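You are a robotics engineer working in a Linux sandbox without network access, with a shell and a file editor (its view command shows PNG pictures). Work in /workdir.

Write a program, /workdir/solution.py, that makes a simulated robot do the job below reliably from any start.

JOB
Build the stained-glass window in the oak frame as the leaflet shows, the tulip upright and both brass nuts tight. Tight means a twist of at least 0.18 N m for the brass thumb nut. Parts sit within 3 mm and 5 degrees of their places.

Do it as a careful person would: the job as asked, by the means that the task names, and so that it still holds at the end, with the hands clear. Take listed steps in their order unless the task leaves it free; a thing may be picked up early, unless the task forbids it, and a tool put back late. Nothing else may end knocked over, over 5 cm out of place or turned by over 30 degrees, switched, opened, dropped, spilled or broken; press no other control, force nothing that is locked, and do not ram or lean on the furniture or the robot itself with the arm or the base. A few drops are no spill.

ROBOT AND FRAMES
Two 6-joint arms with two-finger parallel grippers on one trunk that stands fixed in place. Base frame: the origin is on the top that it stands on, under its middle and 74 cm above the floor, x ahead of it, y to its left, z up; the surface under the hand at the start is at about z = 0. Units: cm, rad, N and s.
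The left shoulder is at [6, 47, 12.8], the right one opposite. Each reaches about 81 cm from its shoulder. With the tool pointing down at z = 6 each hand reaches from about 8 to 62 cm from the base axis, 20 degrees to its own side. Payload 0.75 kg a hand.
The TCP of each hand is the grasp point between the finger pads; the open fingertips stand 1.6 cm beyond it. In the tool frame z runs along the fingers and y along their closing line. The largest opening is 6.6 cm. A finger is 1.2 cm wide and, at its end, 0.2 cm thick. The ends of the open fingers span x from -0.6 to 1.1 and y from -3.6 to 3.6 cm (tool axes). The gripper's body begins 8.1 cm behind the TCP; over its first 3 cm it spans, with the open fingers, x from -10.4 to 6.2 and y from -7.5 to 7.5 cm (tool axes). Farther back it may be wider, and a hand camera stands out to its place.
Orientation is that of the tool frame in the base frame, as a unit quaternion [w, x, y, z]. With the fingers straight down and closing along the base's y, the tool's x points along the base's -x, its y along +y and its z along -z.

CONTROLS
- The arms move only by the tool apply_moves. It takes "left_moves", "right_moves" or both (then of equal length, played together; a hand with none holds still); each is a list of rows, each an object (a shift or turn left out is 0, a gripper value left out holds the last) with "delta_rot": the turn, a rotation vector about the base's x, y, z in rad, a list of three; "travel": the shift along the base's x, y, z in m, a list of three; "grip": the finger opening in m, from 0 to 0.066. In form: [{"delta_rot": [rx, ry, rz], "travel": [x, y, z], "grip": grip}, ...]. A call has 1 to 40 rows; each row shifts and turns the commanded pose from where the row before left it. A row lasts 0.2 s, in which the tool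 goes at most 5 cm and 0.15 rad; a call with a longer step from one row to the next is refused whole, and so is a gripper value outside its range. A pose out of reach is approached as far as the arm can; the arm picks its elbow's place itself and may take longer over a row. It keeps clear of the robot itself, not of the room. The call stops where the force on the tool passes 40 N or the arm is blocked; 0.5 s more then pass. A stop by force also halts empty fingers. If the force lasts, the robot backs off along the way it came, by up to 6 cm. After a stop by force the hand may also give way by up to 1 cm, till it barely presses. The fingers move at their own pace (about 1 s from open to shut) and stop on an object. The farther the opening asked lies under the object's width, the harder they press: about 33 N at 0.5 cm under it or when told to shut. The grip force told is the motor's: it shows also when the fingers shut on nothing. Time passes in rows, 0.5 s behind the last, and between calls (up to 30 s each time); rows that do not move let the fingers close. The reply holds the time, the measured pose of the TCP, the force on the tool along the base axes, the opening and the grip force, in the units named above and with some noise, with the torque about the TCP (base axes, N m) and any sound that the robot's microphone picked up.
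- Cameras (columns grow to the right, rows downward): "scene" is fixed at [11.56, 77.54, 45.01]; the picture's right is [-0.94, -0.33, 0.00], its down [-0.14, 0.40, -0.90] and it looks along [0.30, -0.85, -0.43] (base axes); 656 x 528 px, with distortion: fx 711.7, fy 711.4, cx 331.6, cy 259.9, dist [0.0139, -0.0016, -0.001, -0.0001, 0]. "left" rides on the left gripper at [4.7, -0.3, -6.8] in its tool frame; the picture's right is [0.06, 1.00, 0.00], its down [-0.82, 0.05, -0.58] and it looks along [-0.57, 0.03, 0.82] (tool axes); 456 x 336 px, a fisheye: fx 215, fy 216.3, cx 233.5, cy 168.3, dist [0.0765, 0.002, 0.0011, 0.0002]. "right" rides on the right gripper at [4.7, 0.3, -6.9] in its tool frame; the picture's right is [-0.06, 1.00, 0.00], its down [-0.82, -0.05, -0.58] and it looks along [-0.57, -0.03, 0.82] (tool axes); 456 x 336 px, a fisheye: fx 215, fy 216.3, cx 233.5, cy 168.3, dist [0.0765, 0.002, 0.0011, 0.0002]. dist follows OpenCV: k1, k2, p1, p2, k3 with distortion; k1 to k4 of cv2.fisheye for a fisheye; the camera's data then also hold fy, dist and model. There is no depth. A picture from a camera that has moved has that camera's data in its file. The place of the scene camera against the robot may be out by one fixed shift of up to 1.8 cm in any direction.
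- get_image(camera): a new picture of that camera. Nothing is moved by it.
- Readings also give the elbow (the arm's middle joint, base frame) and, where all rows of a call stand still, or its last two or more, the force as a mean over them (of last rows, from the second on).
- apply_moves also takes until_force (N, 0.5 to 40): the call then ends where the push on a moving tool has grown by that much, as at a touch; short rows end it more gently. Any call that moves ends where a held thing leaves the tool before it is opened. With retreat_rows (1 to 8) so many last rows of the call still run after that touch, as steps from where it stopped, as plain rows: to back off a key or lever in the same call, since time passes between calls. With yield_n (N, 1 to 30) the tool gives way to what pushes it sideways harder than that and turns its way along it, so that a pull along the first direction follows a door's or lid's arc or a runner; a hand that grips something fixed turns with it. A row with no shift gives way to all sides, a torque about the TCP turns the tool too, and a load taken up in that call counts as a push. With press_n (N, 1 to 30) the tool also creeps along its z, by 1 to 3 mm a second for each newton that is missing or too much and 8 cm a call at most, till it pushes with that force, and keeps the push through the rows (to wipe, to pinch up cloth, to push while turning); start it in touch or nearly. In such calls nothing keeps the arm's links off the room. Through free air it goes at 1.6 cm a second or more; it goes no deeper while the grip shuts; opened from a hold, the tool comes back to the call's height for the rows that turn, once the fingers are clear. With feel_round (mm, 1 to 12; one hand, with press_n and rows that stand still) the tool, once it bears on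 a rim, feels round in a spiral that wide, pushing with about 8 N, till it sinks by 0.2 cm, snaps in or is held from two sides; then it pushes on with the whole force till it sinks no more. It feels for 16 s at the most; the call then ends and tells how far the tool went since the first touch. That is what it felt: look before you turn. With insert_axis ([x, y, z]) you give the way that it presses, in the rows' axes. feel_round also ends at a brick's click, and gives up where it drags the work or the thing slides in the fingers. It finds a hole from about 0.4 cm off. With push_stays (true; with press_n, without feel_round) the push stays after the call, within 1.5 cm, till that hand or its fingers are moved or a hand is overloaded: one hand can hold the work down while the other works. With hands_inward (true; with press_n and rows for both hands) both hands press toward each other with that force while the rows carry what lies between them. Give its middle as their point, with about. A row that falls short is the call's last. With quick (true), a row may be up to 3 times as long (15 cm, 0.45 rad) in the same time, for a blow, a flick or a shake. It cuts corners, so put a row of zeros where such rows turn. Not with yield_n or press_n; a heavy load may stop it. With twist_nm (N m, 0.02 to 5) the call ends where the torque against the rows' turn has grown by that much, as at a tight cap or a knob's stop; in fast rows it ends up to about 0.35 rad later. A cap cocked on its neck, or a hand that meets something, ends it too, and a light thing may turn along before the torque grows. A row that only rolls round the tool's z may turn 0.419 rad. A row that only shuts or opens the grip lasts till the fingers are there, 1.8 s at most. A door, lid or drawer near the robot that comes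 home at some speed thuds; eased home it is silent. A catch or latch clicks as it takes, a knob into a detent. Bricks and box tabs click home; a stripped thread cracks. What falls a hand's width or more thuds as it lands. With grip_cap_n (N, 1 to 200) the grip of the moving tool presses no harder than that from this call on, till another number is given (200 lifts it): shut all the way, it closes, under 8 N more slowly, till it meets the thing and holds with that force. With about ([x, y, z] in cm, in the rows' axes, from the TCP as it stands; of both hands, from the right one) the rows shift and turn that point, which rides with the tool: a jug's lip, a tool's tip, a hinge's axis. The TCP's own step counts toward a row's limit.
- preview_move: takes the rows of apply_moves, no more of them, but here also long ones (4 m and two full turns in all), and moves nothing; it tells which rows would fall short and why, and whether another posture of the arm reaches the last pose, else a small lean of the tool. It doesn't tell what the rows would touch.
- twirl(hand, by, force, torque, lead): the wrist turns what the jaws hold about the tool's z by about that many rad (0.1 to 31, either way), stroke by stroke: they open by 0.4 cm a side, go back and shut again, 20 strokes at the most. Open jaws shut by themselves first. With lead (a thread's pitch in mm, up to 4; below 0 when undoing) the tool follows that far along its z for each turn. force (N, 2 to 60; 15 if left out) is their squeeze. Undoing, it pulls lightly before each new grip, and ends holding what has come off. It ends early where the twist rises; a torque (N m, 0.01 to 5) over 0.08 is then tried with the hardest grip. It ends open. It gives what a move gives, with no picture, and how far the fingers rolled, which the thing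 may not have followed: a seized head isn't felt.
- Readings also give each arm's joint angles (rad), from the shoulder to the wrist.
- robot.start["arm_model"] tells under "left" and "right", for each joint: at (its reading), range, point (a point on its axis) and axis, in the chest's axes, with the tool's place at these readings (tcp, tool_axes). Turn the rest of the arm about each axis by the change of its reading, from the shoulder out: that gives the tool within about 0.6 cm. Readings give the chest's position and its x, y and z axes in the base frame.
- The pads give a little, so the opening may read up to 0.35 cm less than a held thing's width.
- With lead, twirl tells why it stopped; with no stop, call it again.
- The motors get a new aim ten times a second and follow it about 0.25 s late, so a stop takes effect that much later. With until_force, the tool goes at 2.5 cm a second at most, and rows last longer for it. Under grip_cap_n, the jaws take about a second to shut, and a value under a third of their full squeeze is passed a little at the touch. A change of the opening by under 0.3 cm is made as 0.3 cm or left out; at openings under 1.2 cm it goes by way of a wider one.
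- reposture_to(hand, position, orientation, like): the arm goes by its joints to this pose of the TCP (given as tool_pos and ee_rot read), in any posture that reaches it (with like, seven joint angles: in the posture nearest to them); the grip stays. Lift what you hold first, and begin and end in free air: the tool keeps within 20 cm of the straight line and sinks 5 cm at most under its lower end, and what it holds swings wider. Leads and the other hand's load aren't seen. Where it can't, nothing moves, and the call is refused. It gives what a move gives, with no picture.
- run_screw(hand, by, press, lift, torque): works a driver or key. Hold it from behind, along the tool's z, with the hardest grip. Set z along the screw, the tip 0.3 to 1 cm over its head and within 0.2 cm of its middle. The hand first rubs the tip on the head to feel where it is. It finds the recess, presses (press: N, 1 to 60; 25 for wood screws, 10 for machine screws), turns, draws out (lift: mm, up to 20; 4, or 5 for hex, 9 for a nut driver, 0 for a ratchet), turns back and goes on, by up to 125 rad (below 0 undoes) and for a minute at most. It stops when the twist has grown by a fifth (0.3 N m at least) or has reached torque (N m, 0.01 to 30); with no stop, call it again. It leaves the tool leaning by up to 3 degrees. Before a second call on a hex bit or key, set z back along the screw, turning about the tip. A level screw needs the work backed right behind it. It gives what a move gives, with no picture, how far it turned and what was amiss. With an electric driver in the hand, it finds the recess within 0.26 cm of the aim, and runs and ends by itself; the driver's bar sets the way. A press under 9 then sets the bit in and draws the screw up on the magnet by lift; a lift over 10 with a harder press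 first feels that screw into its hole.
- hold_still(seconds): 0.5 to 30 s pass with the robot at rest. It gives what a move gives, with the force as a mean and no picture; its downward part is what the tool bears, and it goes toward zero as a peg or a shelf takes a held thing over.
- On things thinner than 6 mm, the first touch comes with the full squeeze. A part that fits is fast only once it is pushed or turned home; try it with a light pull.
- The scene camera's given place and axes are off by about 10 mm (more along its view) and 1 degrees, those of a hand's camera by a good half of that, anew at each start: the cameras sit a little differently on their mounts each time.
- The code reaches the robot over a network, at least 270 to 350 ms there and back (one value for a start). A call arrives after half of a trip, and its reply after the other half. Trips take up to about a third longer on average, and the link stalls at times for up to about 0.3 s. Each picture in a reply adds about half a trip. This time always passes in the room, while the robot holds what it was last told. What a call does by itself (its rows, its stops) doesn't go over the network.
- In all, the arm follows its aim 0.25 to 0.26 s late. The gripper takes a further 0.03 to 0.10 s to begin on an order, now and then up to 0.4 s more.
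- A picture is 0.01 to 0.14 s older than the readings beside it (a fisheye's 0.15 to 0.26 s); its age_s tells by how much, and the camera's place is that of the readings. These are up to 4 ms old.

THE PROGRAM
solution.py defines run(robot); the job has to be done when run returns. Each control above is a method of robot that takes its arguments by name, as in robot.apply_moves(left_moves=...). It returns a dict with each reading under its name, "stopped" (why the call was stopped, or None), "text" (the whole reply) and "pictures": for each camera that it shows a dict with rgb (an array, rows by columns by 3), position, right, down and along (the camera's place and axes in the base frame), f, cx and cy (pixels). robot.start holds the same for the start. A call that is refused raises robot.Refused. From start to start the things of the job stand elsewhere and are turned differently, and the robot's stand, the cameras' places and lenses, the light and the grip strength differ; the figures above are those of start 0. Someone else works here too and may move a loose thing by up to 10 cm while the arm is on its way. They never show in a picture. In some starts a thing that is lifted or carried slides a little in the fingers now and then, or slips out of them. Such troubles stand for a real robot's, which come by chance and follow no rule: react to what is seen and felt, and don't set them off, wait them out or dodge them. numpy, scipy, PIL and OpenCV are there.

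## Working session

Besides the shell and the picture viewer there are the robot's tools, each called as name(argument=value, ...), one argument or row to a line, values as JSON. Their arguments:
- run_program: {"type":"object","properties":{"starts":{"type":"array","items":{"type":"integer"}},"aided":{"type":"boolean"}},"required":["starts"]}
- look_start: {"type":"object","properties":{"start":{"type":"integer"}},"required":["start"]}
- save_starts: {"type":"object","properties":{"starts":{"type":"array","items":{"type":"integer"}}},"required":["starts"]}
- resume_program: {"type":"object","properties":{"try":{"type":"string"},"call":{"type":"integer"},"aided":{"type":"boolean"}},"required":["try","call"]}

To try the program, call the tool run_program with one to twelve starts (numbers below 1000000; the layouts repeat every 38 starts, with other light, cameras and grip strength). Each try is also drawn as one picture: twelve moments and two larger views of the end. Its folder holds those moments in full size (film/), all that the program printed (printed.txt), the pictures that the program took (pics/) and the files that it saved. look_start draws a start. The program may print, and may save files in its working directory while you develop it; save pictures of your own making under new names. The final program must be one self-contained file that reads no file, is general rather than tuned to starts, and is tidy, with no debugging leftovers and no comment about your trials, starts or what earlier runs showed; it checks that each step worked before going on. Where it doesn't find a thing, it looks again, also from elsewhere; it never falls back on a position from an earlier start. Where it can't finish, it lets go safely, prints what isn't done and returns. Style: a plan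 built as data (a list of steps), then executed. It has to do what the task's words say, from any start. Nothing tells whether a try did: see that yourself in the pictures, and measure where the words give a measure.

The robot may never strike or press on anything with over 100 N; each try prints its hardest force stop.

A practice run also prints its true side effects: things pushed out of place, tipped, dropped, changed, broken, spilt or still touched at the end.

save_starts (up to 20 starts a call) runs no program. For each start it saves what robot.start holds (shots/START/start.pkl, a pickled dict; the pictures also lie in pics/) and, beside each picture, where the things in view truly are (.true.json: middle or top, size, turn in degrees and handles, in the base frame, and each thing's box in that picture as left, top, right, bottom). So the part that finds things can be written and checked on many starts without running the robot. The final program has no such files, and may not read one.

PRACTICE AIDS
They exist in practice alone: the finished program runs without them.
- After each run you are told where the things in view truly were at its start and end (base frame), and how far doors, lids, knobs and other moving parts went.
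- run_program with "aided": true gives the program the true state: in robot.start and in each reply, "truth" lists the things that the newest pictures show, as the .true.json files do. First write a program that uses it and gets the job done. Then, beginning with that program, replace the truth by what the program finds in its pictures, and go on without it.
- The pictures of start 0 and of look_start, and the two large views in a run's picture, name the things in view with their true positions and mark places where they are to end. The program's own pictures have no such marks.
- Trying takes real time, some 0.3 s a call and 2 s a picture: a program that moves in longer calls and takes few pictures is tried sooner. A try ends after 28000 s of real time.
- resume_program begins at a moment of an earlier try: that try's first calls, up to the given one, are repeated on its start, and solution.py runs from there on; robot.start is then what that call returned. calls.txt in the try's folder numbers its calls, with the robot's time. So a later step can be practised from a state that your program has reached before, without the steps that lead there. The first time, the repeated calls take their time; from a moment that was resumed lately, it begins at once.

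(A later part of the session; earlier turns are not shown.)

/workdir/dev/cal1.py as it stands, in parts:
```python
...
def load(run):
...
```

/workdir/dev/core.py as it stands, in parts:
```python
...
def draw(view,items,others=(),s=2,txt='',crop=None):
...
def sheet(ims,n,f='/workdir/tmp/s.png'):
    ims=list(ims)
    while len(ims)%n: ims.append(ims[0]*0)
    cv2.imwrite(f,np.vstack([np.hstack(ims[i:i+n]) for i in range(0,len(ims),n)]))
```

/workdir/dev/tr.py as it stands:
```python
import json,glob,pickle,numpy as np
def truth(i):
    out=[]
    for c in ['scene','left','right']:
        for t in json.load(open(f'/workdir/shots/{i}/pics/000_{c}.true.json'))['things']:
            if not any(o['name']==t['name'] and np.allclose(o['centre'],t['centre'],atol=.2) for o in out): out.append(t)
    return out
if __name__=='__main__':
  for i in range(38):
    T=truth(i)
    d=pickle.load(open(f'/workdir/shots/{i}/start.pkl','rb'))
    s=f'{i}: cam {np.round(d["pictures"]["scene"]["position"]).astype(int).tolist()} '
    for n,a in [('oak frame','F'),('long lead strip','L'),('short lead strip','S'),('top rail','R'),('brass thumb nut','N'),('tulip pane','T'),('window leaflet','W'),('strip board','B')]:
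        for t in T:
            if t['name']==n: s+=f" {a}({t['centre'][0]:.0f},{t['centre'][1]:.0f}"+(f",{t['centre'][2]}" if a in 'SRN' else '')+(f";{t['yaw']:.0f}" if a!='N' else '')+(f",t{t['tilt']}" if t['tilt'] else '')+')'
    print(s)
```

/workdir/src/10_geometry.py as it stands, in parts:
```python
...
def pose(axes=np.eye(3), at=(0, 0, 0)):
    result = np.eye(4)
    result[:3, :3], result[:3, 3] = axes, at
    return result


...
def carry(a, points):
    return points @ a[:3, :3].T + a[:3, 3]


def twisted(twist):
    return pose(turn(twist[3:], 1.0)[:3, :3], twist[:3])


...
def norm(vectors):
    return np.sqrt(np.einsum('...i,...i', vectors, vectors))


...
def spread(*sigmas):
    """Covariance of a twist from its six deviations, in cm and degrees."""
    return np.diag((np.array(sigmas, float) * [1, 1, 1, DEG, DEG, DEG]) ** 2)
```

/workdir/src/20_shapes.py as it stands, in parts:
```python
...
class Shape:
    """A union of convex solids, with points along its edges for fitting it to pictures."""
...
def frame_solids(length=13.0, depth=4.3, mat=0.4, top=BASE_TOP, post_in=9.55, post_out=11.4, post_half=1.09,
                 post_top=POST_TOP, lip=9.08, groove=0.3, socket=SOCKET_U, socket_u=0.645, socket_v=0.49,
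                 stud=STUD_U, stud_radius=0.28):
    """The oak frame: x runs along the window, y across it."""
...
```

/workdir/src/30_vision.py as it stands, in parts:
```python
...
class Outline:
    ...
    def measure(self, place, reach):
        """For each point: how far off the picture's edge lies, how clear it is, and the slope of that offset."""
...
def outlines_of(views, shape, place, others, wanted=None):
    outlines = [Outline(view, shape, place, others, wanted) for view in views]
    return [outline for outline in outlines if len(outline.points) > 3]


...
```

```bash
cd /workdir; cat src/25_arm.py src/30_vision.py; cat dev/core.py dev/cal1.py
```

```text
# ---------------------------------------------------------------- the arms' geometry

SHOULDERS = {'left': np.array([6.0, 47.0, 12.79]), 'right': np.array([6.0, -47.0, 12.79])}
UPPER_ARM, ELBOW_ANGLE, FOREARM, HAND = 30.594, 0.1974, 30.0, 19.98
JOINT_AXES = (2, 1, 1, 2, 1, 2)
JOINT_PLACES = np.array([(0, 0, 0), (0, 0, 0), (UPPER_ARM * np.sin(ELBOW_ANGLE), 0, UPPER_ARM * np.cos(ELBOW_ANGLE)),
                         (0, 0, FOREARM), (0, 0, 0), (0, 0, HAND)])
WAIST, UPPER, FORE, ROLL, WRIST, TOOL = range(6)


def joint_limits(side):
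    """The range that is used; toward the middle the waist ends where the arm would meet the trunk."""
    waist = (-1.31, 0.9) if side == 'left' else (-0.9, 1.31)
    return np.array([waist, (-1.3, 1.18), (0.36, 2.8), (-2.98, 2.98), (0.25, 2.14), (-2.98, 2.98)]).T


def link_poses(side, joints):
    """The six links' poses for rows of joint angles; the last is the tool's."""
    joints = np.atleast_2d(joints)
    steps = np.tile(np.eye(4), (6, len(joints), 1, 1))
    for step, axis, angles, place in zip(steps, JOINT_AXES, joints.T, JOINT_PLACES):
        i, j = (axis + 1) % 3, (axis + 2) % 3
        step[:, i, i] = step[:, j, j] = np.cos(angles)
        step[:, j, i], step[:, i, j], step[:, :3, 3] = np.sin(angles), -np.sin(angles), place
    steps[0, :, :3, 3] = SHOULDERS[side]
    return np.stack(list(itertools.accumulate(steps, np.matmul)), 1)


def tool_pose(side, joints):
    return link_poses(side, joints)[0, TOOL]


def solve_joints(side, tools):
    """Joint angles for tool poses, elbow up and wrist bent forward; they may lie beyond the limits."""
    wrist = tools[..., :3, 3] - HAND * tools[..., :3, 2] - SHOULDERS[side]
    waist, out = np.arctan2(wrist[..., 1], wrist[..., 0]), np.hypot(wrist[..., 0], wrist[..., 1])
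    bend = np.arccos(np.clip((norm(wrist) ** 2 - UPPER_ARM ** 2 - FOREARM ** 2) / (2 * UPPER_ARM * FOREARM), -1, 1))
    lean = np.arctan2(out, wrist[..., 2]) - np.arctan2(FOREARM * np.sin(bend), UPPER_ARM + FOREARM * np.cos(bend))
    cw, sw, cp, sp = np.cos(waist), np.sin(waist), np.cos(lean + bend), np.sin(lean + bend)
    forearm = np.stack([cw * cp, sw * cp, -sp, -sw, cw, 0 * cw, cw * sp, sw * sp, cp], -1).reshape(*cw.shape, 3, 3)
    rest = forearm @ tools[..., :3, :3]
    return np.stack([waist, lean - ELBOW_ANGLE, bend + ELBOW_ANGLE, np.arctan2(rest[..., 1, 2], rest[..., 0, 2]),
                     np.arccos(rest[..., 2, 2].clip(-1, 1)), np.arctan2(rest[..., 2, 1], -rest[..., 2, 0])], -1)


def joint_room(side, joints):
    """How far the joints are from their nearest limit."""
    low, high = joint_limits(side)
    return np.minimum(joints - low, high - joints).min(-1)


def joint_twists(links):
    """The twist, in the base frame, that each joint gives the tool per rad."""
    axes = np.array([link[:3, axis] for link, axis in zip(links, JOINT_AXES)])
    return np.c_[np.cross(links[:, :3, 3], axes), axes].T


def camera_pose(picture):
    left, _, right = np.linalg.svd(np.array([picture['right'], picture['down'], picture['along']]).T)
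    return pose(left @ right, picture['position'])


# ---------------------------------------------------------------- pictures

# Material, then mean and deviation of (log red/green, log blue/green, log green) against the table's.
COLOURS = (
    (TABLE, (0.00, 0.00, 0.00), (0.035, 0.045, 0.25)),
    (TABLE, (0.02, -0.03, -0.45), (0.04, 0.06, 0.25)),
    (OAK, (0.37, -0.22, 0.05), (0.06, 0.09, 0.22)),
    (OAK, (0.47, -0.38, -0.35), (0.06, 0.10, 0.28)),
    (OAK, (0.58, -0.52, -0.90), (0.08, 0.13, 0.35)),
    (PLY, (0.25, -0.08, 0.22), (0.05, 0.07, 0.18)),
    (PLY, (0.35, -0.20, -0.10), (0.06, 0.09, 0.25)),
    (PLY, (0.48, -0.38, -0.65), (0.08, 0.12, 0.30)),
    (LEAD, (0.13, 0.11, -0.45), (0.05, 0.06, 0.28)),
    (LEAD, (0.08, 0.03, -1.05), (0.06, 0.07, 0.30)),
    (LEAD, (0.23, -0.02, -0.85), (0.07, 0.08, 0.32)),
    (BRASS, (0.40, -0.75, -0.30), (0.10, 0.20, 0.40)),
    (BRASS, (0.20, -0.70, -0.55), (0.08, 0.24, 0.35)),
    (BRASS, (0.20, -0.35, 0.30), (0.07, 0.14, 0.18)),
    (BLACK, (0.15, 0.05, -1.45), (0.07, 0.09, 0.42)),
    (PAPER, (0.15, 0.06, 0.28), (0.045, 0.055, 0.22)),
    (GLASS, (0.04, 0.02, 0.12), (0.055, 0.06, 0.28)),
)
COLOUR_LOW, COLOUR_STEP, COLOUR_BINS = np.array([-0.3, -1.4, -2.4]), np.array([0.02, 0.03, 0.1]), (56, 60, 32)


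def colour_table():
    """How well each colour suits each material, from 0 to 1."""
    grid = np.indices(COLOUR_BINS).reshape(3, -1).T * COLOUR_STEP + COLOUR_LOW
    table = np.zeros((ANY + 1, len(grid)), np.float32)
    table[ANY] = 0.6
    for material, mean, deviation in COLOURS:
        table[material] = np.maximum(table[material], 1 / (1 + (norm((grid - mean) / deviation) / 2.3) ** 6))
    return table


SUITS = colour_table()


def log_colours(rgb):
    level = np.log(cv2.GaussianBlur(rgb.astype(np.float32), (0, 0), 0.7) + 10)
    return np.dstack([level[..., 0] - level[..., 1], level[..., 2] - level[..., 1], level[..., 1]])


def table_colour(rgb, known=None):
    """The table's colour in a picture: the greenest colour that is common there."""
    colours = log_colours(rgb)[::3, ::3].reshape(-1, 3)
    colours = colours[colours[:, 2] > 4.3]
    centre = known
    if known is None:
        centre = np.median(colours[colours[:, 0] <= np.percentile(colours[:, 0], 30)], 0)
    for _ in range(3):
        near = colours[norm((colours - centre) / (0.06, 0.09, 0.7)) < 1]
        if len(near) < 500:
            break
        centre = np.median(near, 0)
    return centre


def look_up(image, pixels):
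    pixels = pixels.astype(np.float32)
    return cv2.remap(image, pixels[..., 0], pixels[..., 1], cv2.INTER_LINEAR, borderMode=cv2.BORDER_REPLICATE)


class View:
    """A fisheye picture, with where its camera stood and what is thought to be in it."""

    def __init__(self, picture, table):
        self.rgb, self.table = picture['rgb'], table
        self.size = np.array(self.rgb.shape[1::-1])
        self.focal = np.array([picture['f'], picture['fy']])
        self.centre = np.array([picture['cx'], picture['cy']])
        self.bend = np.r_[np.array(picture['dist'])[::-1], 1.0]
        self.pose, self.robot_parts, self.cache = np.eye(4), [], {}

    def project(self, points):
        """Pixels of points in the camera's frame."""
        radius = np.hypot(points[..., 0], points[..., 1]) + 1e-9
        angle = np.arctan2(radius, points[..., 2])
        return points[..., :2] * (angle * np.polyval(self.bend, angle ** 2) / radius)[..., None] * self.focal + self.centre

    def pixels(self, points):
        return self.project(carry(invert(self.pose), points))

    def rays(self, pixels):
        flat = (pixels - self.centre) / self.focal
        radius = angle = norm(flat) + 1e-9
        for _ in range(6):
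            angle = radius / np.polyval(self.bend, angle ** 2)
        return np.c_[flat * (np.sin(angle) / radius)[:, None], np.cos(angle)] @ self.pose[:3, :3].T

    def shows(self, pixels, border=4):
        return ((pixels > border) & (pixels < self.size - 1 - border)).all(-1) & (norm(pixels - self.centre) < 250)

    def cached(self, key, make):
        if key not in self.cache:
            self.cache[key] = make()
        return self.cache[key]

    def colours(self):
        return self.cached('colours', lambda: log_colours(self.rgb) - self.table.astype(np.float32))

    def materials(self, blur=0.0):
        """For each material a map of how well the pixels suit it."""
        def make():
            if blur:
                return np.array([cv2.GaussianBlur(layer, (0, 0), blur) for layer in self.materials()])
            bins = np.rint((self.colours() - COLOUR_LOW) / COLOUR_STEP).astype(int)
            return SUITS[:, np.ravel_multi_index(tuple(bins.transpose(2, 0, 1)), COLOUR_BINS, mode='clip')]
        return self.cached(('materials', blur), make)

    def tones(self):
        return self.cached('tones', lambda: cv2.GaussianBlur(np.sqrt(self.rgb.astype(np.float32) + 8) * 22, (0, 0), 0.5))

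    def edges(self, blur=0.0):
        """For eight directions a map of the edges that run across them."""
        def make():
            if blur:
                return np.array([cv2.GaussianBlur(layer, (0, 0), blur) for layer in self.edges()]) * (1 + 0.25 * blur)
            smooth = cv2.GaussianBlur(self.tones(), (0, 0), 0.7)
            dx, dy = (cv2.Sobel(smooth, cv2.CV_32F, *order, scale=1 / 8) for order in ((1, 0), (0, 1)))
            xx, xy, yy = ((a * b).sum(2) for a, b in ((dx, dx), (dx, dy), (dy, dy)))
            angles = np.arange(8, dtype=np.float32)[:, None, None] * np.float32(np.pi / 8)
            cos, sin = np.cos(angles), np.sin(angles)
            across = np.sqrt(np.abs(cos * cos * xx + 2 * cos * sin * xy + sin * sin * yy))
            clear = np.maximum(across - 1.5 * np.roll(across, 4, 0) - 1, 0)
            return clear / (clear + 6)
        return self.cached(('edges', blur), make)

    def cast(self, rays, scene):
        """What each ray meets first: its depth, its index in the scene (or -1), material and normal."""
        origin = self.pose[:3, 3]
        depth = np.where(rays[:, 2] < -1e-3, -origin[2] / np.minimum(rays[:, 2], -1e-3), 1e3)
        spot = origin + rays * depth[:, None]
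        material = np.where((spot[:, 0] > 0) & (spot[:, 0] < 64) & (np.abs(spot[:, 1] + 10) < 49), TABLE, ANY)
        owner, normal = np.full(len(rays), -1), np.tile(Z, (len(rays), 1))
        for number, (shape, place) in enumerate(scene):
            which, hit, plane = shape.cast(carry(invert(place), origin), rays @ place[:3, :3], depth)
            depth[which], owner[which], material[which] = hit, number, shape.paint[plane]
            normal[which] = shape.planes[plane, :3] @ place[:3, :3].T
        return depth, owner, material, normal


class Outline:
    """The edge points of a shape that a view should show, with the materials on their two sides."""

    def __init__(self, view, shape, place, others, wanted=None, gap=3.5):
        self.view, self.place = view, place
        relative = invert(view.pose) @ place
        sight = shape.points - invert(relative)[:3, 3]
        distance = norm(sight)
        facing = np.einsum('nij,nj->ni', shape.sides, sight) < 0
        scale = view.focal[0] * norm(np.cross(shape.tangents, sight)) / distance ** 2
        use = np.where(shape.soft, facing[:, 0] != facing[:, 1], facing.any(1)) & (shape.spacing * scale > gap)
        use &= view.shows(view.project(carry(relative, shape.points)))
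        if wanted is not None:
            use &= wanted(shape.points)
        index = np.flatnonzero(use)
        self.points, self.tangents = shape.points[index], shape.tangents[index]
        pixels, normals = self.projected(place)
        probes = np.concatenate([pixels, pixels - 1.4 * normals, pixels + 1.4 * normals])
        depth, owner, material, normal = (a.reshape(3, len(index), *a.shape[1:]) for a in
                                          view.cast(view.rays(probes), [(shape, place)] + others + view.robot_parts))
        distance = distance[index]
        seen = (depth[0] > distance - 0.06) & (owner[1:] == 0).any(0)
        seen &= ~((owner[1:] > 0) & (depth[1:] < distance - 0.8)).any(0)
        distinct = material[1] != material[2]
        bent = np.einsum('ni,ni->n', normal[1], normal[2]) < 0.9
        seen &= distinct | bent | (np.abs(depth[1] - depth[2]) > 1.0)
        weight = np.where(distinct, 1.0, np.where(bent, 0.45, 0.2))
        weight *= np.where(carry(place, self.points)[:, 2] < 0.15, 0.4, 1.0)
        self.points, self.tangents, self.weight = self.points[seen], self.tangents[seen], weight[seen]
        self.left, self.right, self.index = material[1, seen], material[2, seen], index[seen]
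        self.edge = shape.edge[self.index]

    def projected(self, place):
        relative = invert(self.view.pose) @ place
        pixels = self.view.project(carry(relative, self.points))
        along = unit(self.view.project(carry(relative, self.points + 0.01 * self.tangents)) - pixels)
        return pixels, along[:, ::-1] * (-1, 1)

    def slopes(self, place):
        """How the pixels move with a twist of the shape."""
        relative = invert(self.view.pose) @ place
        moves = np.concatenate([np.broadcast_to(np.eye(3), (len(self.points), 3, 3)),
                                np.cross(np.eye(3), self.points[:, None])], 1)
        moved = self.view.project(carry(relative, self.points[:, None] + 1e-4 * moves))
        return ((moved - self.view.project(carry(relative, self.points))[:, None]) / 1e-4).transpose(0, 2, 1)

    def rate(self, place, twists, blur):
        """A rough mark for how well each of many twists of the shape suits the picture."""
        pick = slice(None, None, len(self.points) // 220 + 1)
        pixels, normals = (a[pick] for a in self.projected(place))
        moved = pixels + (twists @ self.slopes(place)[pick].reshape(-1, 6).T).reshape(len(twists), -1, 2)
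        width, height = self.view.size

        def read(maps, layer, offset):
            at = np.rint(moved + offset * normals).astype(np.int32)
            return maps.ravel()[(layer * height + at[..., 1].clip(0, height - 1)) * width + at[..., 0].clip(0, width - 1)]

        materials, left, right, reach = self.view.materials(blur), self.left[pick], self.right[pick], 1 + blur
        direction = np.rint(np.arctan2(normals[:, 1], normals[:, 0]) * 8 / np.pi).astype(int) % 8
        on_left, on_right = read(materials, left, -reach), read(materials, right, reach)
        mark = read(self.view.edges(blur), direction, 0) * (0.4 + on_left * on_right) + 0.3 * (on_left + on_right)
        mark -= 0.25 * (left != right) * (read(materials, left, reach) + read(materials, right, -reach))
        return mark @ self.weight[pick] * pick.step

    def measure(self, place, reach):
        """For each point: how far off the picture's edge lies, how clear it is, and the slope of that offset."""
        pixels, normals = self.projected(place)
        steps = np.arange(-reach - 2, reach + 2.01, 0.5)
        line = pixels[:, None] + steps[:, None] * normals[:, None]
        along = normals[:, None, ::-1] * (-1.3, 1.3)
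        tones = sum(look_up(self.view.tones(), line + k * along) for k in (-1, 0, 1)) / 3
        contrast = norm(tones[:, 5:-3] - tones[:, 3:-5])
        width, height = self.view.size
        at = np.rint(line).astype(int).clip(0, (width - 1, height - 1))
        suits = [self.view.materials()[side[:, None], at[..., 1], at[..., 0]] for side in (self.left, self.right)]
        support = np.sqrt((0.15 + 0.85 * np.maximum(suits[0][:, :-8], suits[0][:, 1:-7]))
                          * (0.15 + 0.85 * np.maximum(suits[1][:, 8:], suits[1][:, 7:-1])))
        steps, clear = steps[4:-4], support * np.maximum(contrast - 2, 0) / (contrast + 6)
        peak = np.zeros(contrast.shape, bool)
        peak[:, 1:-1] = (contrast[:, 1:-1] >= contrast[:, :-2]) & (contrast[:, 1:-1] > contrast[:, 2:])
        best = (peak * clear * np.exp(-0.5 * (steps / (0.7 * reach)) ** 2)).argmax(1).clip(1, len(steps) - 2)
        rows = np.arange(len(best))
        before, top, after = (contrast[rows, best + k] for k in (-1, 0, 1))
        offset = steps[best] + 0.25 * np.clip((before - after) / (before - 2 * top + after - 1e-6), -1, 1)
        return offset, (peak * clear)[rows, best], np.einsum('ni,nij->nj', normals, self.slopes(place))


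Fit = namedtuple('Fit', 'place information quality amount')


def outlines_of(views, shape, place, others, wanted=None):
    outlines = [Outline(view, shape, place, others, wanted) for view in views]
    return [outline for outline in outlines if len(outline.points) > 3]


def search(outlines, place, covariance, offset):
    """The twist that suits the pictures best, by ever narrower random trials about the prior's `offset`."""
    slopes = np.concatenate([outline.slopes(place) for outline in outlines])
    firmness = np.linalg.inv(covariance)
    twist, doubt = np.zeros(6), covariance * 1.5
    for _ in range(7):
        reach = np.sqrt(np.einsum('nij,jk,nik->n', slopes, doubt, slopes).mean())
        blur = 5.0 if reach > 14 else 2.5 if reach > 5 else 1.0
        trials = twist + RANDOM.standard_normal((500, 6)) @ np.linalg.cholesky(doubt).T
        trials[0] = twist
        marks = sum(outline.rate(place, trials, blur) for outline in outlines)
        marks -= 0.4 * np.einsum('ni,ij,nj->n', trials - offset, firmness, trials - offset)
        best = trials[np.argsort(-marks)[:25]]
        twist, doubt = best[:12].mean(0), np.cov(best.T) * 1.3 + doubt * 0.04
        if reach < 1.2:
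            break
    return twist


def fit(views, shape, expected, covariance, others, wanted=None):
    """Fits a shape to pictures, from its expected pose and the covariance of that (in its own frame)."""
    place, covariance = expected, covariance + spread(*[0.002] * 3, *[0.01] * 3)
    outlines = outlines_of(views, shape, place, others, wanted)
    for share in (1.0, 0.2):
        if not outlines:
            break
        slopes = np.concatenate([outline.slopes(place) for outline in outlines])
        if np.einsum('nij,jk,nik->n', slopes, covariance * share, slopes).mean() < (1.0 if share == 1 else 8.0):
            break
        offset = twist_of(invert(place) @ expected)
        place = place @ twisted(search(outlines, place, covariance * share, offset * share))
        outlines = outlines_of(views, shape, place, others, wanted)
    if not outlines:
        return Fit(expected, np.zeros((6, 6)), 0.0, 0.0)
    firmness = np.linalg.inv(covariance)
    weight = np.concatenate([outline.weight for outline in outlines])
    crowd = np.concatenate([np.bincount(outline.edge)[outline.edge] for outline in outlines])
    trust = weight / (0.2 ** 2 + 0.2 ** 2 * crowd)
    for reach, scale in ((3.0, 1.2), (2.5, 0.8), (2.0, 0.6), (2.0, 0.5)):
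        offset, clear, slope = (np.concatenate(a) for a in zip(*[o.measure(place, reach) for o in outlines]))
        step, back = np.zeros(6), twist_of(invert(place) @ expected)
        for _ in range(3):
            strength = trust * clear / (1 + ((offset - slope @ step) / scale) ** 2)
            information = slope.T @ (strength[:, None] * slope)
            step = np.linalg.solve(information + firmness, slope.T @ (strength * offset) + firmness @ back)
        place = place @ twisted(step)
    agree = np.minimum(clear / 0.5, 1) * np.exp(-0.5 * ((offset - slope @ step) / 0.7) ** 2)
    return Fit(place, information, agree @ weight / weight.sum(), weight.sum())
"""loads the src modules into one namespace, plus drawing helpers"""
import glob,pickle,time,sys,os
os.environ.setdefault('OPENBLAS_NUM_THREADS','1')
for _f in sorted(glob.glob('/workdir/src/*.py')): exec(compile(open(_f).read(),_f,'exec'))
np.set_printoptions(precision=2,suppress=True,linewidth=200)
def rq(r,h):
    j=r[h+'_joint angles']; s=-1 if h=='left' else 1
    return np.array([s*j[0],j[1],j[3],s*j[4],j[5],s*j[6]])
def rpose(r,h):
    w,x,y,z=r[h+'_ee_rot']; return pose(Rotation.from_quat([x,y,z,w]).as_matrix(),r[h+'_tool_pos'])
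def draw(view,items,others=(),s=2,txt='',crop=None):
    im=cv2.resize(np.ascontiguousarray(view.rgb[:,:,::-1]),None,fx=s,fy=s,interpolation=cv2.INTER_CUBIC)
    cols=[(255,0,255),(255,255,0),(0,0,255),(0,255,255),(255,0,0),(0,255,0)]
    for k,(sh,pl) in enumerate(items):
        rp=view.robot_parts;view.robot_parts=[p for p in rp if p[1] is not pl]
        o=Outline(view,sh,pl,[i for i in list(items)+list(others) if i[1] is not pl],gap=6/s);view.robot_parts=rp
        for u in o.projected(pl)[0]: cv2.circle(im,tuple(np.round(((u+.5)*s-.5)*8).astype(int).tolist()),6 if s<4 else 9,cols[k%6],-1,cv2.LINE_AA,3)
    if crop is not None:
        x,y,w,h=crop;x=int(np.clip(x-w/2,0,456-w));y=int(np.clip(y-h/2,0,336-h));im=im[y*s:(y+h)*s,x*s:(x+w)*s].copy()
    cv2.putText(im,txt,(5,18),0,.55,(0,0,0),4);cv2.putText(im,txt,(5,18),0,.55,(255,255,255),1);return im
def sheet(ims,n,f='/workdir/tmp/s.png'):
    ims=list(ims)
    while len(ims)%n: ims.append(ims[0]*0)
    cv2.imwrite(f,np.vstack([np.hstack(ims[i:i+n]) for i in range(0,len(ims),n)]))
from core import *
from tr import truth
FR=Shape(frame_solids());FG=Shape(finger_solids());FG2=Shape(mirrored(finger_solids(),Y)[2:]);print(len(FR.points))
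def load(run):
    L=pickle.load(open(f'/workdir/runs/{run}/log.pkl','rb'));out=[];tab={};M={}
    for h in SHOULDERS:
        ms=[twist_of(invert(rpose(l['read'],h))@camera_pose(l['pic'])) for l in L if l['cam']==h]
        if ms:M[h]=twisted(np.median(ms,0))
    for i,l in enumerate(L):
        h=l['cam']
        if h=='scene':continue
        tab[h]=table_colour(l['pic']['rgb'],tab.get(h));v=View(l['pic'],tab[h]);v.pose=camera_pose(l['pic']);v.i=i;v.h=h;v.tool=v.pose@invert(M[h]);v.q=solve_joints(h,v.tool);v.mount=M[h];v.l=l
        v.w=w=l['read'][h+'_grip_width'];v.robot_parts=[(FG,v.tool@shift(y=w/2)),(FG2,v.tool@shift(y=-w/2))];out.append(v)
    return out
def tp(t): return shift(*t['centre'][:2])@turn(Z,t['yaw']*DEG)
def camcov(v,place,p,a):
    A=adjoint(invert(place)@v.tool);return A@spread(p,p,p,a,a,a)@A.T
if __name__=='__main__':
  res={}
  for run in sys.argv[1:]:
    n=int(run.split('start')[1])%38;V=load(run);F=tp([t for t in truth(n) if t['name']=='oak frame'][0]);ims=[];res[run]=[]
    for v in V:
        t=time.time();f=max((fit([v],FR,F,camcov(v,F,.7,2.5),[]) for k in range(2)),key=lambda f:f.quality)
        if f.amount>40:
            print(v.i,v.h,'q %.2f n %d t %.2f'%(f.quality,f.amount,time.time()-t),twist_of(invert(v.tool)@F@invert(f.place)@v.tool)*[1,1,1,57.3,57.3,57.3])
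            ims.append(draw(v,[(FR,f.place)]+v.robot_parts,s=1,txt=f'{v.i} {f.quality:.2f}'));res[run].append((v.i,f))
        v.cache={}
    sheet(ims[:20],4)
  pickle.dump({k:[(i,tuple(f)) for i,f in r] for k,r in res.items()},open('/workdir/tmp/cal.pkl','wb'))
```

View /workdir/start0/pics/000_scene.png

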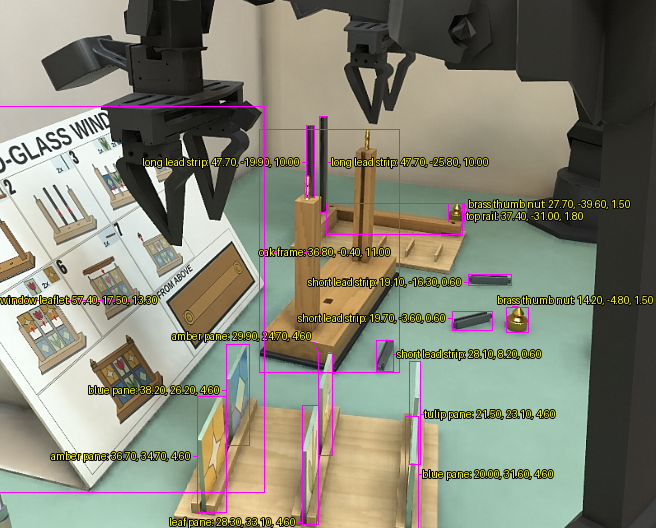

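```bash
cd /workdir; cat dev/tr.py dev/ex.py dev/xl.py; python3 -c "
import sys;sys.path.insert(0,'dev')
from tr import truth
for t in truth(0): print(t)
"; ls shots/0 shots/0/*
```

```text
import json,glob,pickle,numpy as np
def truth(i):
    out=[]
    for c in ['scene','left','right']:
        for t in json.load(open(f'/workdir/shots/{i}/pics/000_{c}.true.json'))['things']:
            if not any(o['name']==t['name'] and np.allclose(o['centre'],t['centre'],atol=.2) for o in out): out.append(t)
    return out
if __name__=='__main__':
  for i in range(38):
    T=truth(i)
    d=pickle.load(open(f'/workdir/shots/{i}/start.pkl','rb'))
    s=f'{i}: cam {np.round(d["pictures"]["scene"]["position"]).astype(int).tolist()} '
    for n,a in [('oak frame','F'),('long lead strip','L'),('short lead strip','S'),('top rail','R'),('brass thumb nut','N'),('tulip pane','T'),('window leaflet','W'),('strip board','B')]:
        for t in T:
            if t['name']==n: s+=f" {a}({t['centre'][0]:.0f},{t['centre'][1]:.0f}"+(f",{t['centre'][2]}" if a in 'SRN' else '')+(f";{t['yaw']:.0f}" if a!='N' else '')+(f",t{t['tilt']}" if t['tilt'] else '')+')'
    print(s)
"""exploration helpers: conservative collision check and look-at moves"""
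from xl import *
D=np.radians
def unit(v): return np.asarray(v,float)/np.linalg.norm(v)
GS=np.array([[0,y,0,1.7] for y in(-3.4,3.4)]+[[x,y,-3,1.8] for y in(-4,4) for x in(-1,1)]+[[x,y,-6,2] for y in(-4.5,4.5) for x in(-2,2)]+[[x,y,-9.7,2.3] for y in(-6,-3,0,3,6) for x in(-2,2)]+[[5.2,0,-7.3,1.7],[-8.3,0,-13.3,3.6],[-4,0,-14.5,3],[0,0,-14,3.5],[0,0,-19,4]])
def spheres(h,q):
    T=fk(h,q);e=SH[h]+Rz(q[0])@Ry(q[1]+OFF)@[0,0,L1];w=T[:3,3]-T[:3,2]*L3
    return np.r_[np.c_[GS[:,:3]@T[:3,:3].T+T[:3,3],GS[:,3]],[[*(e+(w-e)*t),4.5] for t in np.linspace(0,1,7)]]
class E(X):
    def __init__(s,robot):
        super().__init__(robot);s.things=[];s.note(robot.start.get('truth'));s.t0=time.time()
    def note(s,tr):
        if isinstance(tr,dict): tr=tr.get('things',[])
        for t in tr or []:
            o=[o for o in s.things if o['name']==t['name'] and np.allclose(o['centre'],t['centre'],atol=2)]
            if o: o[0].update(t)
            else: s.things.append(dict(t))
    def get(s,name): return [t for t in s.things if t['name']==name]
    def pic(s,c,tag=''):
        r=s.r.get_image(camera=c); p=r['pictures'][c]; s.note(r.get('truth'))
        s.log.append(dict(tag=tag,cam=c,pic=p,read={k:v for k,v in s.last.items() if k not in('pictures','truth')},truth=r.get('truth'),cmd=dict(s.cmd)));return p
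    def save(s): pickle.dump(s.log,open('log.pkl','wb'))
    def clear(s,h,q):
        S=spheres(h,q);d=(S[:,2]-S[:,3]).min()
        bx=[(t['centre'],t['size'],t['yaw']) for t in s.things]+[([-2,0,40],[12,11,80],0),([35,62,11],[50,30,22],0),([6,47,7],[18,18,14],0),([6,-47,7],[18,18,14],0)]
        if not s.get('window leaflet'): bx.append(([57,22,13.3],[26,50,26.6],0))
        for c,z,y in bx:
            L=np.abs((S[:,:3]-c)@Rz(D(y)))-np.array(z)/2
            d=min(d,(np.linalg.norm(np.maximum(L,0),axis=1)+np.minimum(L.max(1),0)-S[:,3]).min())
        o='left' if h=='right' else 'right';qo=ik(o,s.cmd[o])
        if qo is None: qo=rq(s.last,o)
        O=spheres(o,qo)
        return min(d,(np.linalg.norm(S[:,None,:3]-O[None,:,:3],axis=2)-S[:,None,3]-O[None,:,3]).min()-1)
    def free(s,h,a,b,m):
        n=int(np.abs(b-a).max()/.06)+1
        return all(s.clear(h,a+(b-a)*i/n)>m for i in range(1,n+1))
    def goq(s,h,b,m=2.,**k):
        a=ik(h,s.cmd[h])
        if a is None: a=rq(s.last,h)
        m=min(m,s.clear(h,a)-.1);rng=np.random.default_rng(0)
        path=None
        if s.free(h,a,b,m): path=[b]
        else:
            for i in range(150):
                up=np.array([0,-1,-.3,0,.5,0])*rng.uniform(.1,.8)
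                c=np.clip(a+up+rng.normal(0,.1,6),LO+.02,HI-.02);d=np.clip(b+up+rng.normal(0,.1,6),LO+.02,HI-.02)
                if s.free(h,a,c,m) and s.free(h,d,b,m) and s.free(h,c,d,m): path=[c,d,b];break
        if path is None: return False
        P=[]
        for b in path:
            n=1
            while True:
                Q=[fk(h,a+(b-a)*i/n) for i in range(n+1)]
                if all(np.linalg.norm(r['travel'])<.04 and np.linalg.norm(r['delta_rot'])<.14 for r in map(row,Q[:-1],Q[1:])): break
                n+=1
            P+=Q[1:];a=b
        s.send(h,P,still=3,**k);return True
    def viewq(s,h,tg,az,el,dist,roll,m=2.5,up=12):
        z=-np.array([np.cos(az)*np.cos(el),np.sin(az)*np.cos(el),np.sin(el)]);x=unit(np.cross(z,[0,0,1]));R=np.c_[x,np.cross(z,x),z]@Rz(roll)@Rx(-D(up))
        q=ik(h,TT(R,np.array(tg)-z*dist)@inv(s.mount[h]))
        if q is None or q[4]<.3 or q[2]<.35 or np.abs(q[[3,5]]).max()>2.9 or s.clear(h,q)<m: return None
        return q
    def views(s,h,tg,n,dist,el,rng,tag,roll=180):
        Q=[]
        for i in range(4000):
            q=s.viewq(h,tg,rng.uniform(0,7),D(rng.uniform(*el)),rng.uniform(*dist),D(rng.uniform(-roll,roll)))
            if q is not None: Q.append(q)
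            if len(Q)>n*5: break
        if not Q: print('no view',tag);return
        Q=np.array(Q);pick=[0]
        while len(pick)<min(n,len(Q)): pick.append(np.min([np.linalg.norm((Q-Q[j])*[2,2,2,1,1,.5],axis=1) for j in pick],0).argmax())
        cur=rq(s.last,h)
        while pick:
            j=min(pick,key=lambda j:np.abs(Q[j]-cur).max());pick.remove(j)
            if s.goq(h,Q[j]): s.pic(h,tag);cur=Q[j]
    def park(s,h):
        g=1 if h=='left' else -1
        return s.goq(h,ik(h,TT(Rz(-g*.3)@Ry(np.pi-.3),[30,g*42,31])))
import numpy as np, time, pickle, os
from scipy.spatial.transform import Rotation as Rot
def Rz(a): c,s=np.cos(a),np.sin(a); return np.array([[c,-s,0],[s,c,0],[0,0,1.]])
def Ry(a): c,s=np.cos(a),np.sin(a); return np.array([[c,0,s],[0,1,0],[-s,0,c]])
def Rx(a): c,s=np.cos(a),np.sin(a); return np.array([[1,0,0],[0,c,-s],[0,s,c]])
def TT(R=np.eye(3),p=(0,0,0)):
    T=np.eye(4);T[:3,:3]=R;T[:3,3]=p;return T
inv=np.linalg.inv
SH={'left':np.array([6,47,12.79]),'right':np.array([6,-47,12.79])}
L1,OFF,L2,L3=30.594,0.1974,30.0,19.98
LO=np.array([-3.05,-1.81,0.035,-3.05,-1.83,-3.05]);HI=np.array([3.05,1.22,3.1,3.05,2.199,3.05])
def fk(h,q):
    A=Rz(q[0]); e=SH[h]+A@Ry(q[1]+OFF)@[0,0,L1]; F=A@Ry(q[1]+q[2]); w=e+F@[0,0,L2]
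    R=F@Rz(q[3])@Ry(q[4])@Rz(q[5]); return TT(R,w+R@[0,0,L3])
def ik(h,T,flip=False):
    w=T[:3,3]-T[:3,2]*L3-SH[h]; a=np.arctan2(w[1],w[0]); r=np.hypot(w[0],w[1]); d=np.linalg.norm(w)
    c=(d*d-L1*L1-L2*L2)/(2*L1*L2)
    if abs(c)>1: return None
    b=np.arccos(c); u=np.arctan2(r,w[2])-np.arctan2(L2*np.sin(b),L1+L2*np.cos(b))
    q1=u-OFF;q2=b+OFF
    M=(Rz(a)@Ry(q1+q2)).T@T[:3,:3]
    p=np.arccos(np.clip(M[2,2],-1,1)); r_=np.arctan2(M[1,2],M[0,2]); s=np.arctan2(M[2,1],-M[2,0])
    if flip: p=-p; r_=r_-np.pi*np.sign(r_); s=s-np.pi*np.sign(s)
    q=np.array([a,q1,q2,r_,p,s])
    return q if (q>LO).all() and (q<HI).all() else None
def rpose(r,h):
    w,x,y,z=r[h+'_ee_rot']; return TT(Rot.from_quat([x,y,z,w]).as_matrix(),r[h+'_tool_pos'])
def rq(r,h):
    j=r[h+'_joint angles']; s=-1 if h=='left' else 1
    return np.array([s*j[0],j[1],j[3],s*j[4],j[5],s*j[6]])
def campose(p): return TT(np.array([p['right'],p['down'],p['along']]).T,p['position'])
def ortho(T):
    u,_,v=np.linalg.svd(T[:3,:3]); return TT(u@v,T[:3,3])
def row(A,B):
    return {'travel':((B[:3,3]-A[:3,3])/100).tolist(),'delta_rot':Rot.from_matrix(B[:3,:3]@A[:3,:3].T).as_rotvec().tolist()}
def down(yaw): return Rz(yaw)@Ry(np.pi)
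class X:
    def __init__(s,robot):
        s.r=robot; s.last=robot.start; s.cmd={h:rpose(robot.start,h) for h in SH}; s.log=[]
        s.mount={h:inv(s.cmd[h])@ortho(campose(robot.start['pictures'][h])) for h in SH}
    def send(s,h,poses,grip=None,still=0,**k):
        rows=[]
        for P in poses: rows.append(row(s.cmd[h],P)); s.cmd[h]=P
        rows+=[{} for _ in range(still)]
        if grip is not None: rows[0]['grip']=grip/100
        for i in range(0,len(rows),40):
            s.last=s.r.apply_moves(**{h+'_moves':rows[i:i+40]},**k)
            if s.last['stopped']:
                print('STOP',s.last['stopped']); s.cmd[h]=rpose(s.last,h); break
        return s.last
    def line(s,h,T,step=4.,rstep=.13,**k):
        A=s.cmd[h]; v=Rot.from_matrix(T[:3,:3]@A[:3,:3].T).as_rotvec(); d=T[:3,3]-A[:3,3]
        n=max(1,int(np.ceil(max(np.linalg.norm(d)/step,np.linalg.norm(v)/rstep))))
        return s.send(h,[TT(Rot.from_rotvec(v*i/n).as_matrix()@A[:3,:3],A[:3,3]+d*i/n) for i in range(1,n+1)],**k)
    def joint(s,h,T,**k):
        a=ik(h,s.cmd[h]);b=ik(h,T)
        if b is None: print('no ik',h,T[:3,3]); return None
        n=1
        while True:
            P=[fk(h,a+(b-a)*i/n) for i in range(n+1)]
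            if all(np.linalg.norm(r['travel'])<.045 and np.linalg.norm(r['delta_rot'])<.14 for r in map(row,P[:-1],P[1:])): break
            n+=1
        return s.send(h,P[1:],**k)
    def grip(s,h,w,**k):
        s.last=s.r.apply_moves(**{h+'_moves':[{'grip':w/100}]},**k); return s.last
    def pic(s,c,tag=''):
        r=s.r.get_image(camera=c); p=r['pictures'][c]
        s.log.append(dict(tag=tag,cam=c,pic=p,read={k:v for k,v in s.last.items() if k not in('pictures','truth')},truth=r.get('truth'),cmd=dict(s.cmd)))
        pickle.dump(s.log,open('log.pkl','wb')); return p
    def show(s,h,tag=''):
        r=s.last; print(tag,r['time'],h,np.round(s.cmd[h][:3,3],2),r[h+'_tool_pos'],r[h+'_ee_rot'],r[h+'_ft_force'],r[h+'_wrist_torque'],r[h+'_grip_width'],r[h+'_grip_force'],r['stopped'], [l for l in r['text'].split('\n') if 'sound' in l or 'heard' in l])
{'name': 'oak frame', 'centre': [36.8, -0.4, 11.0], 'size': [27.0, 9.6, 21.9], 'yaw': -92.0, 'tilt': 0, 'foot_top_z': [0.0, 21.9], 'box': [259, 129, 399, 372]}
{'name': 'long lead strip', 'centre': [47.7, -19.9, 10.0], 'size': [1.2, 0.9, 18.4], 'yaw': -90.0, 'tilt': 0, 'foot_top_z': [0.8, 19.3], 'box': [306, 125, 314, 197]}
{'name': 'long lead strip', 'centre': [47.7, -25.8, 10.0], 'size': [1.2, 0.9, 18.4], 'yaw': -90.0, 'tilt': 0, 'foot_top_z': [0.8, 19.3], 'box': [319, 116, 327, 212]}
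{'name': 'short lead strip', 'centre': [28.1, 8.2, 0.6], 'size': [6.0, 0.9, 1.2], 'yaw': 92.0, 'tilt': 0, 'foot_top_z': [0.0, 1.2], 'box': [376, 340, 393, 371]}
{'name': 'short lead strip', 'centre': [19.1, -16.3, 0.6], 'size': [6.0, 0.9, 1.2], 'yaw': -165.0, 'tilt': 0, 'foot_top_z': [0.0, 1.2], 'box': [468, 274, 511, 285]}
{'name': 'short lead strip', 'centre': [19.7, -3.6, 0.6], 'size': [6.0, 0.9, 1.2], 'yaw': 44.0, 'tilt': 0, 'foot_top_z': [0.0, 1.2], 'box': [452, 311, 492, 330]}
{'name': 'blue pane', 'centre': [38.2, 26.2, 4.6], 'size': [6.0, 0.4, 7.6], 'yaw': -79.0, 'tilt': 0, 'foot_top_z': [0.8, 8.4], 'box': [226, 344, 249, 445]}
{'name': 'leaf pane', 'centre': [28.3, 33.1, 4.6], 'size': [6.0, 0.4, 7.6], 'yaw': -79.0, 'tilt': 0, 'foot_top_z': [0.8, 8.4], 'box': [302, 405, 318, 524]}
{'name': 'blue pane', 'centre': [20.0, 31.6, 4.6], 'size': [6.0, 0.4, 7.6], 'yaw': -79.0, 'tilt': 0, 'foot_top_z': [0.8, 8.4], 'box': [405, 416, 418, 529]}
{'name': 'amber pane', 'centre': [29.9, 24.7, 4.6], 'size': [6.0, 0.4, 7.6], 'yaw': -79.0, 'tilt': 0, 'foot_top_z': [0.8, 8.4], 'box': [318, 353, 332, 455]}
{'name': 'tulip pane', 'centre': [21.5, 23.1, 4.6], 'size': [6.0, 0.4, 7.6], 'yaw': -79.0, 'tilt': 0, 'foot_top_z': [0.8, 8.4], 'box': [409, 361, 420, 464]}
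{'name': 'amber pane', 'centre': [36.7, 34.7, 4.6], 'size': [6.0, 0.4, 7.6], 'yaw': -79.0, 'tilt': 0, 'foot_top_z': [0.8, 8.4], 'box': [197, 396, 226, 512]}
{'name': 'top rail', 'centre': [37.4, -31.0, 1.8], 'size': [23.6, 2.4, 1.9], 'yaw': 0.0, 'tilt': 0, 'foot_top_z': [0.8, 2.7], 'box': [326, 203, 462, 234]}
{'name': 'brass thumb nut', 'centre': [27.7, -39.6, 1.5], 'size': [2.6, 2.6, 3.0], 'yaw': 78.0, 'tilt': 0, 'foot_top_z': [0.0, 3.0], 'box': [448, 203, 464, 221]}
{'name': 'brass thumb nut', 'centre': [14.2, -4.8, 1.5], 'size': [2.6, 2.6, 3.0], 'yaw': 6.0, 'tilt': 0, 'foot_top_z': [0.0, 3.0], 'box': [506, 307, 528, 332]}
{'name': 'window leaflet', 'centre': [57.4, 17.5, 13.3], 'size': [42.0, 19.3, 26.5], 'yaw': -88.0, 'tilt': 0, 'foot_top_z': [0.0, 26.5], 'box': [-5, 106, 264, 492]}
shots/0/left.png
shots/0/right.png
shots/0/scene.png
shots/0/start.pkl

shots/0:
left.png
pics
right.png
scene.png
start.pkl

shots/0/pics:
000_left.json
000_left.png
000_left.true.json
000_right.json
000_right.png
000_right.true.json
000_scene.json
000_scene.png
000_scene.true.json
```

```bash
cd /workdir; cat > dev/bundle.py <<'EOF'
from cal1 import *
import inspect
def dims_of(fn): return {k:p.default for k,p in inspect.signature(fn).parameters.items()}
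def jac(fn,dims,free,sh):
    C=np.concatenate([s.corners for s in fn(**dims)])
    dC=np.array([(np.concatenate([s.corners for s in fn(**{**dims,k:dims[k]+1e-3})])-C)/1e-3 for k in free])
    own=np.concatenate([[i]*len(s.corners) for i,s in enumerate(sh.solids)])
    J=np.zeros((len(sh.points),3,len(free)))
    for e in np.unique(sh.edge):
        m=np.flatnonzero(sh.edge==e);p=sh.points[m[0]];t=sh.tangents[m[0]]
        s=(C-p)@t;on=np.flatnonzero(norm(C-p-s[:,None]*t)<1e-5)
        best=None
        for a in on:
            for b in on:
                if own[a]==own[b] and s[a]<0 and s[b]>(sh.points[m[-1]]-p)@t and (best is None or s[b]-s[a]<s[best[1]]-s[best[0]]): best=a,b
        a,b=best;w=((sh.points[m]-p)@t-s[a])/(s[b]-s[a])
        J[m]=(1-w)[:,None,None]*dC[:,a].T+w[:,None,None]*dC[:,b].T
    return J
def bundle(fn,free,obs,dims=None,its=4,sig=.3,reach=2.5,wanted=None):
    """obs: list of [views,place,cov,others]"""
    dims={**dims_of(fn),**(dims or {})}
    for it in range(its):
        sh=Shape(fn(**dims));J=jac(fn,dims,free,sh);n=len(free);H=np.eye(n)/sig**2;g=np.zeros(n);keep=[];qs=[]
        for ob in obs:
            views,place,cov,others=ob;A=[];r=[];w=[]
            for o in outlines_of(views,sh,place,others,wanted):
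                off,cl,sl=o.measure(place,reach)
                A.append(np.c_[sl,np.einsum('ni,nij->nj',sl[:,:3],J[o.index])]);r.append(off);w.append(cl*o.weight/(.04+.04*np.bincount(o.edge)[o.edge])/(1+(off/(reach*.4))**2))
                qs.append((np.minimum(cl/.5,1)*np.exp(-.5*(off/.7)**2))@o.weight/o.weight.sum());o.view.cache={}
            if not A: keep.append(None);continue
            A,r,w=map(np.concatenate,(A,r,w));N=A.T@(w[:,None]*A);b=A.T@(w*r);K=np.linalg.inv(N[:6,:6]+np.linalg.inv(cov))
            H+=N[6:,6:]-N[6:,:6]@K@N[:6,6:];g+=b[6:]-N[6:,:6]@K@b[:6];keep.append((K,N[:6,6:],b[:6]))
        d=np.linalg.solve(H,g)
        for ob,k in zip(obs,keep):
            if k: ob[1]=ob[1]@twisted(k[0]@(k[2]-k[1]@d))
        for k,x in zip(free,d): dims[k]+=x
        print('q %.3f'%np.mean(qs),' '.join(f'{k}={dims[k]:.3f}' for k in free))
    print('sd',' '.join(f'{k}={s:.3f}' for k,s in zip(free,np.sqrt(np.diag(np.linalg.inv(H))))))
    return dims
EOF
cd dev; time python3 cal1.py 008_start10 008_start13 008_start20 008_start27 006_start0 | awk '{print $1,$2,$4,$6}' | tr '\n' ';'
```

```text
4720   ;0 left 0.64 144;1 left 0.74 320;2 left 0.64 65;3 left 0.66 68;4 left 0.62 65;5 left 0.64 66;6 left 0.63 68;7 left 0.62 67;8 left 0.64 70;9 left 0.37 46;10 left 0.38 45;11 left 0.65 61;12 left 0.66 59;13 left 0.65 60;14 left 0.70 61;15 left 0.69 62;16 left 0.68 62;17 left 0.47 56;18 left 0.47 59;21 left 0.67 120;22 right 0.67 223;23 right 0.65 303;24 right 0.70 150;25 right 0.71 271;26 right 0.69 181;27 right 0.73 165;28 right 0.74 254;29 right 0.73 244;30 right 0.74 243;31 right 0.69 190;32 right 0.71 95;33 right 0.69 73;34 right 0.70 72;36 right 0.70 119;42 right 0.69 134;0 left 0.76 149;1 left 0.82 177;2 left 0.77 153;3 left 0.77 152;4 left 0.86 134;5 left 0.87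 130;6 left 0.79 139;7 left 0.75 236;8 left 0.68 167;9 left 0.81 235;10 left 0.58 220;11 left 0.81 163;12 left 0.75 96;13 left 0.71 97;14 left 0.73 94;15 left 0.73 178;16 left 0.81 178;17 left 0.56 109;18 left 0.54 105;19 left 0.57 103;20 left 0.56 102;21 left 0.59 100;22 right 0.70 116;23 right 0.69 147;24 right 0.66 160;25 right 0.60 137;26 right 0.74 130;27 right 0.77 103;28 right 0.58 108;29 right 0.68 133;30 right 0.65 184;31 right 0.70 168;32 right 0.68 161;33 right 0.70 145;34 right 0.65 102;35 right 0.69 100;36 right 0.71 66;37 right 0.68 126;38 right 0.76 142;39 right 0.65 235;40 right 0.66 151;41 right 0.67 179;42 right 0.81 124;43 right 0.69 89;0 left 0.80 150;1 left 0.85 156;2 left 0.63 186;3 left 0.83 221;4 left 0.81 275;5 left 0.68 67;6 left 0.67 91;7 left 0.70 101;8 left 0.70 105;9 left 0.69 104;10 left 0.73 179;12 left 0.73 42;22 right 0.68 185;23 right 0.67 206;24 right 0.70 183;25 right 0.77 232;26 right 0.75 162;27 right 0.70 142;28 right 0.68 180;29 right 0.71 215;30 right 0.63 97;31 right 0.78 133;32 right 0.78 194;33 right 0.77 249;34 right 0.78 196;35 right 0.68 252;36 right 0.71 220;37 right 0.71 218;38 right 0.75 273;39 right 0.70 200;40 right 0.75 322;41 right 0.77 330;42 right 0.68 169;43 right 0.59 86;0 left 0.73 233;1 left 0.85 215;2 left 0.70 89;3 left 0.76 71;4 left 0.62 208;5 left 0.65 188;6 left 0.70 186;7 left 0.77 40;9 left 0.88 41;10 left 0.81 48;11 left 0.84 45;12 left 0.86 45;13 left 0.81 62;22 right 0.70 144;23 right 0.74 166;24 right 0.77 188;25 right 0.80 157;26 right 0.73 192;27 right 0.80 200;28 right 0.77 161;29 right 0.78 207;30 right 0.78 203;31 right 0.68 158;32 right 0.75 192;35 right 0.69 229;36 right 0.75 209;37 right 0.77 189;38 right 0.80 299;39 right 0.73 152;40 right 0.75 234;41 right 0.71 151;42 right 0.75 193;43 right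 0.75 199;8 left 0.76 220;9 left 0.76 237;10 left 0.75 136;11 left 0.73 195;12 left 0.68 219;13 left 0.75 163;14 right 0.75 204;15 right 0.74 257;16 right 0.75 169;17 right 0.76 189;18 right 0.73 220;
real	0m57.344s
user	0m55.940s
sys	0m1.178s
```

```bash
cd /workdir/dev; cat > b1.py <<'EOF'
from bundle import *
res=pickle.load(open('/workdir/tmp/cal.pkl','rb'));obs=[];meta=[]
for run,r in res.items():
    V={v.i:v for v in load(run)}
    for i,f in r:
        f=Fit(*f)
        if f.amount>110 and f.quality>.62: obs.append([[V[i]],f.place,spread(1,1,1,3,3,3),[]]);meta.append((run,i))
print(len(obs))
free=[k for k in dims_of(frame_solids)]
d=bundle(frame_solids,free,obs,its=5)
sh=Shape(frame_solids(**d))
ims=[draw(o[0][0],[(sh,o[1])],s=2) for o in sorted(obs,key=lambda o:norm(o[0][0].pose[:3,3]-carry(o[1],np.array([0,0,8.]))))[:4]]
sheet(ims,2)
EOF
time python3 b1.py
```

```text
4720
105
q 0.728 length=13.038 depth=4.308 mat=0.452 top=3.399 post_in=9.541 post_out=11.427 post_half=1.078 post_top=19.366 lip=9.113 groove=0.273 socket=3.220 socket_u=0.600 socket_v=0.433 stud=10.520 stud_radius=0.276
q 0.744 length=13.053 depth=4.312 mat=0.485 top=3.352 post_in=9.539 post_out=11.438 post_half=1.075 post_top=19.344 lip=9.124 groove=0.263 socket=3.222 socket_u=0.596 socket_v=0.422 stud=10.529 stud_radius=0.273
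q 0.748 length=13.060 depth=4.314 mat=0.508 top=3.322 post_in=9.537 post_out=11.443 post_half=1.074 post_top=19.322 lip=9.130 groove=0.258 socket=3.223 socket_u=0.595 socket_v=0.420 stud=10.534 stud_radius=0.271
q 0.752 length=13.064 depth=4.316 mat=0.512 top=3.299 post_in=9.536 post_out=11.448 post_half=1.074 post_top=19.304 lip=9.134 groove=0.255 socket=3.224 socket_u=0.595 socket_v=0.420 stud=10.539 stud_radius=0.268
q 0.754 length=13.066 depth=4.317 mat=0.515 top=3.287 post_in=9.535 post_out=11.449 post_half=1.073 post_top=19.294 lip=9.135 groove=0.254 socket=3.224 socket_u=0.596 socket_v=0.419 stud=10.537 stud_radius=0.267
sd length=0.005 depth=0.003 mat=0.012 top=0.008 post_in=0.008 post_out=0.006 post_half=0.002 post_top=0.005 lip=0.005 groove=0.004 socket=0.005 socket_u=0.004 socket_v=0.005 stud=0.007 stud_radius=0.001
real	0m18.849s
user	0m18.455s
sys	0m0.355s
```

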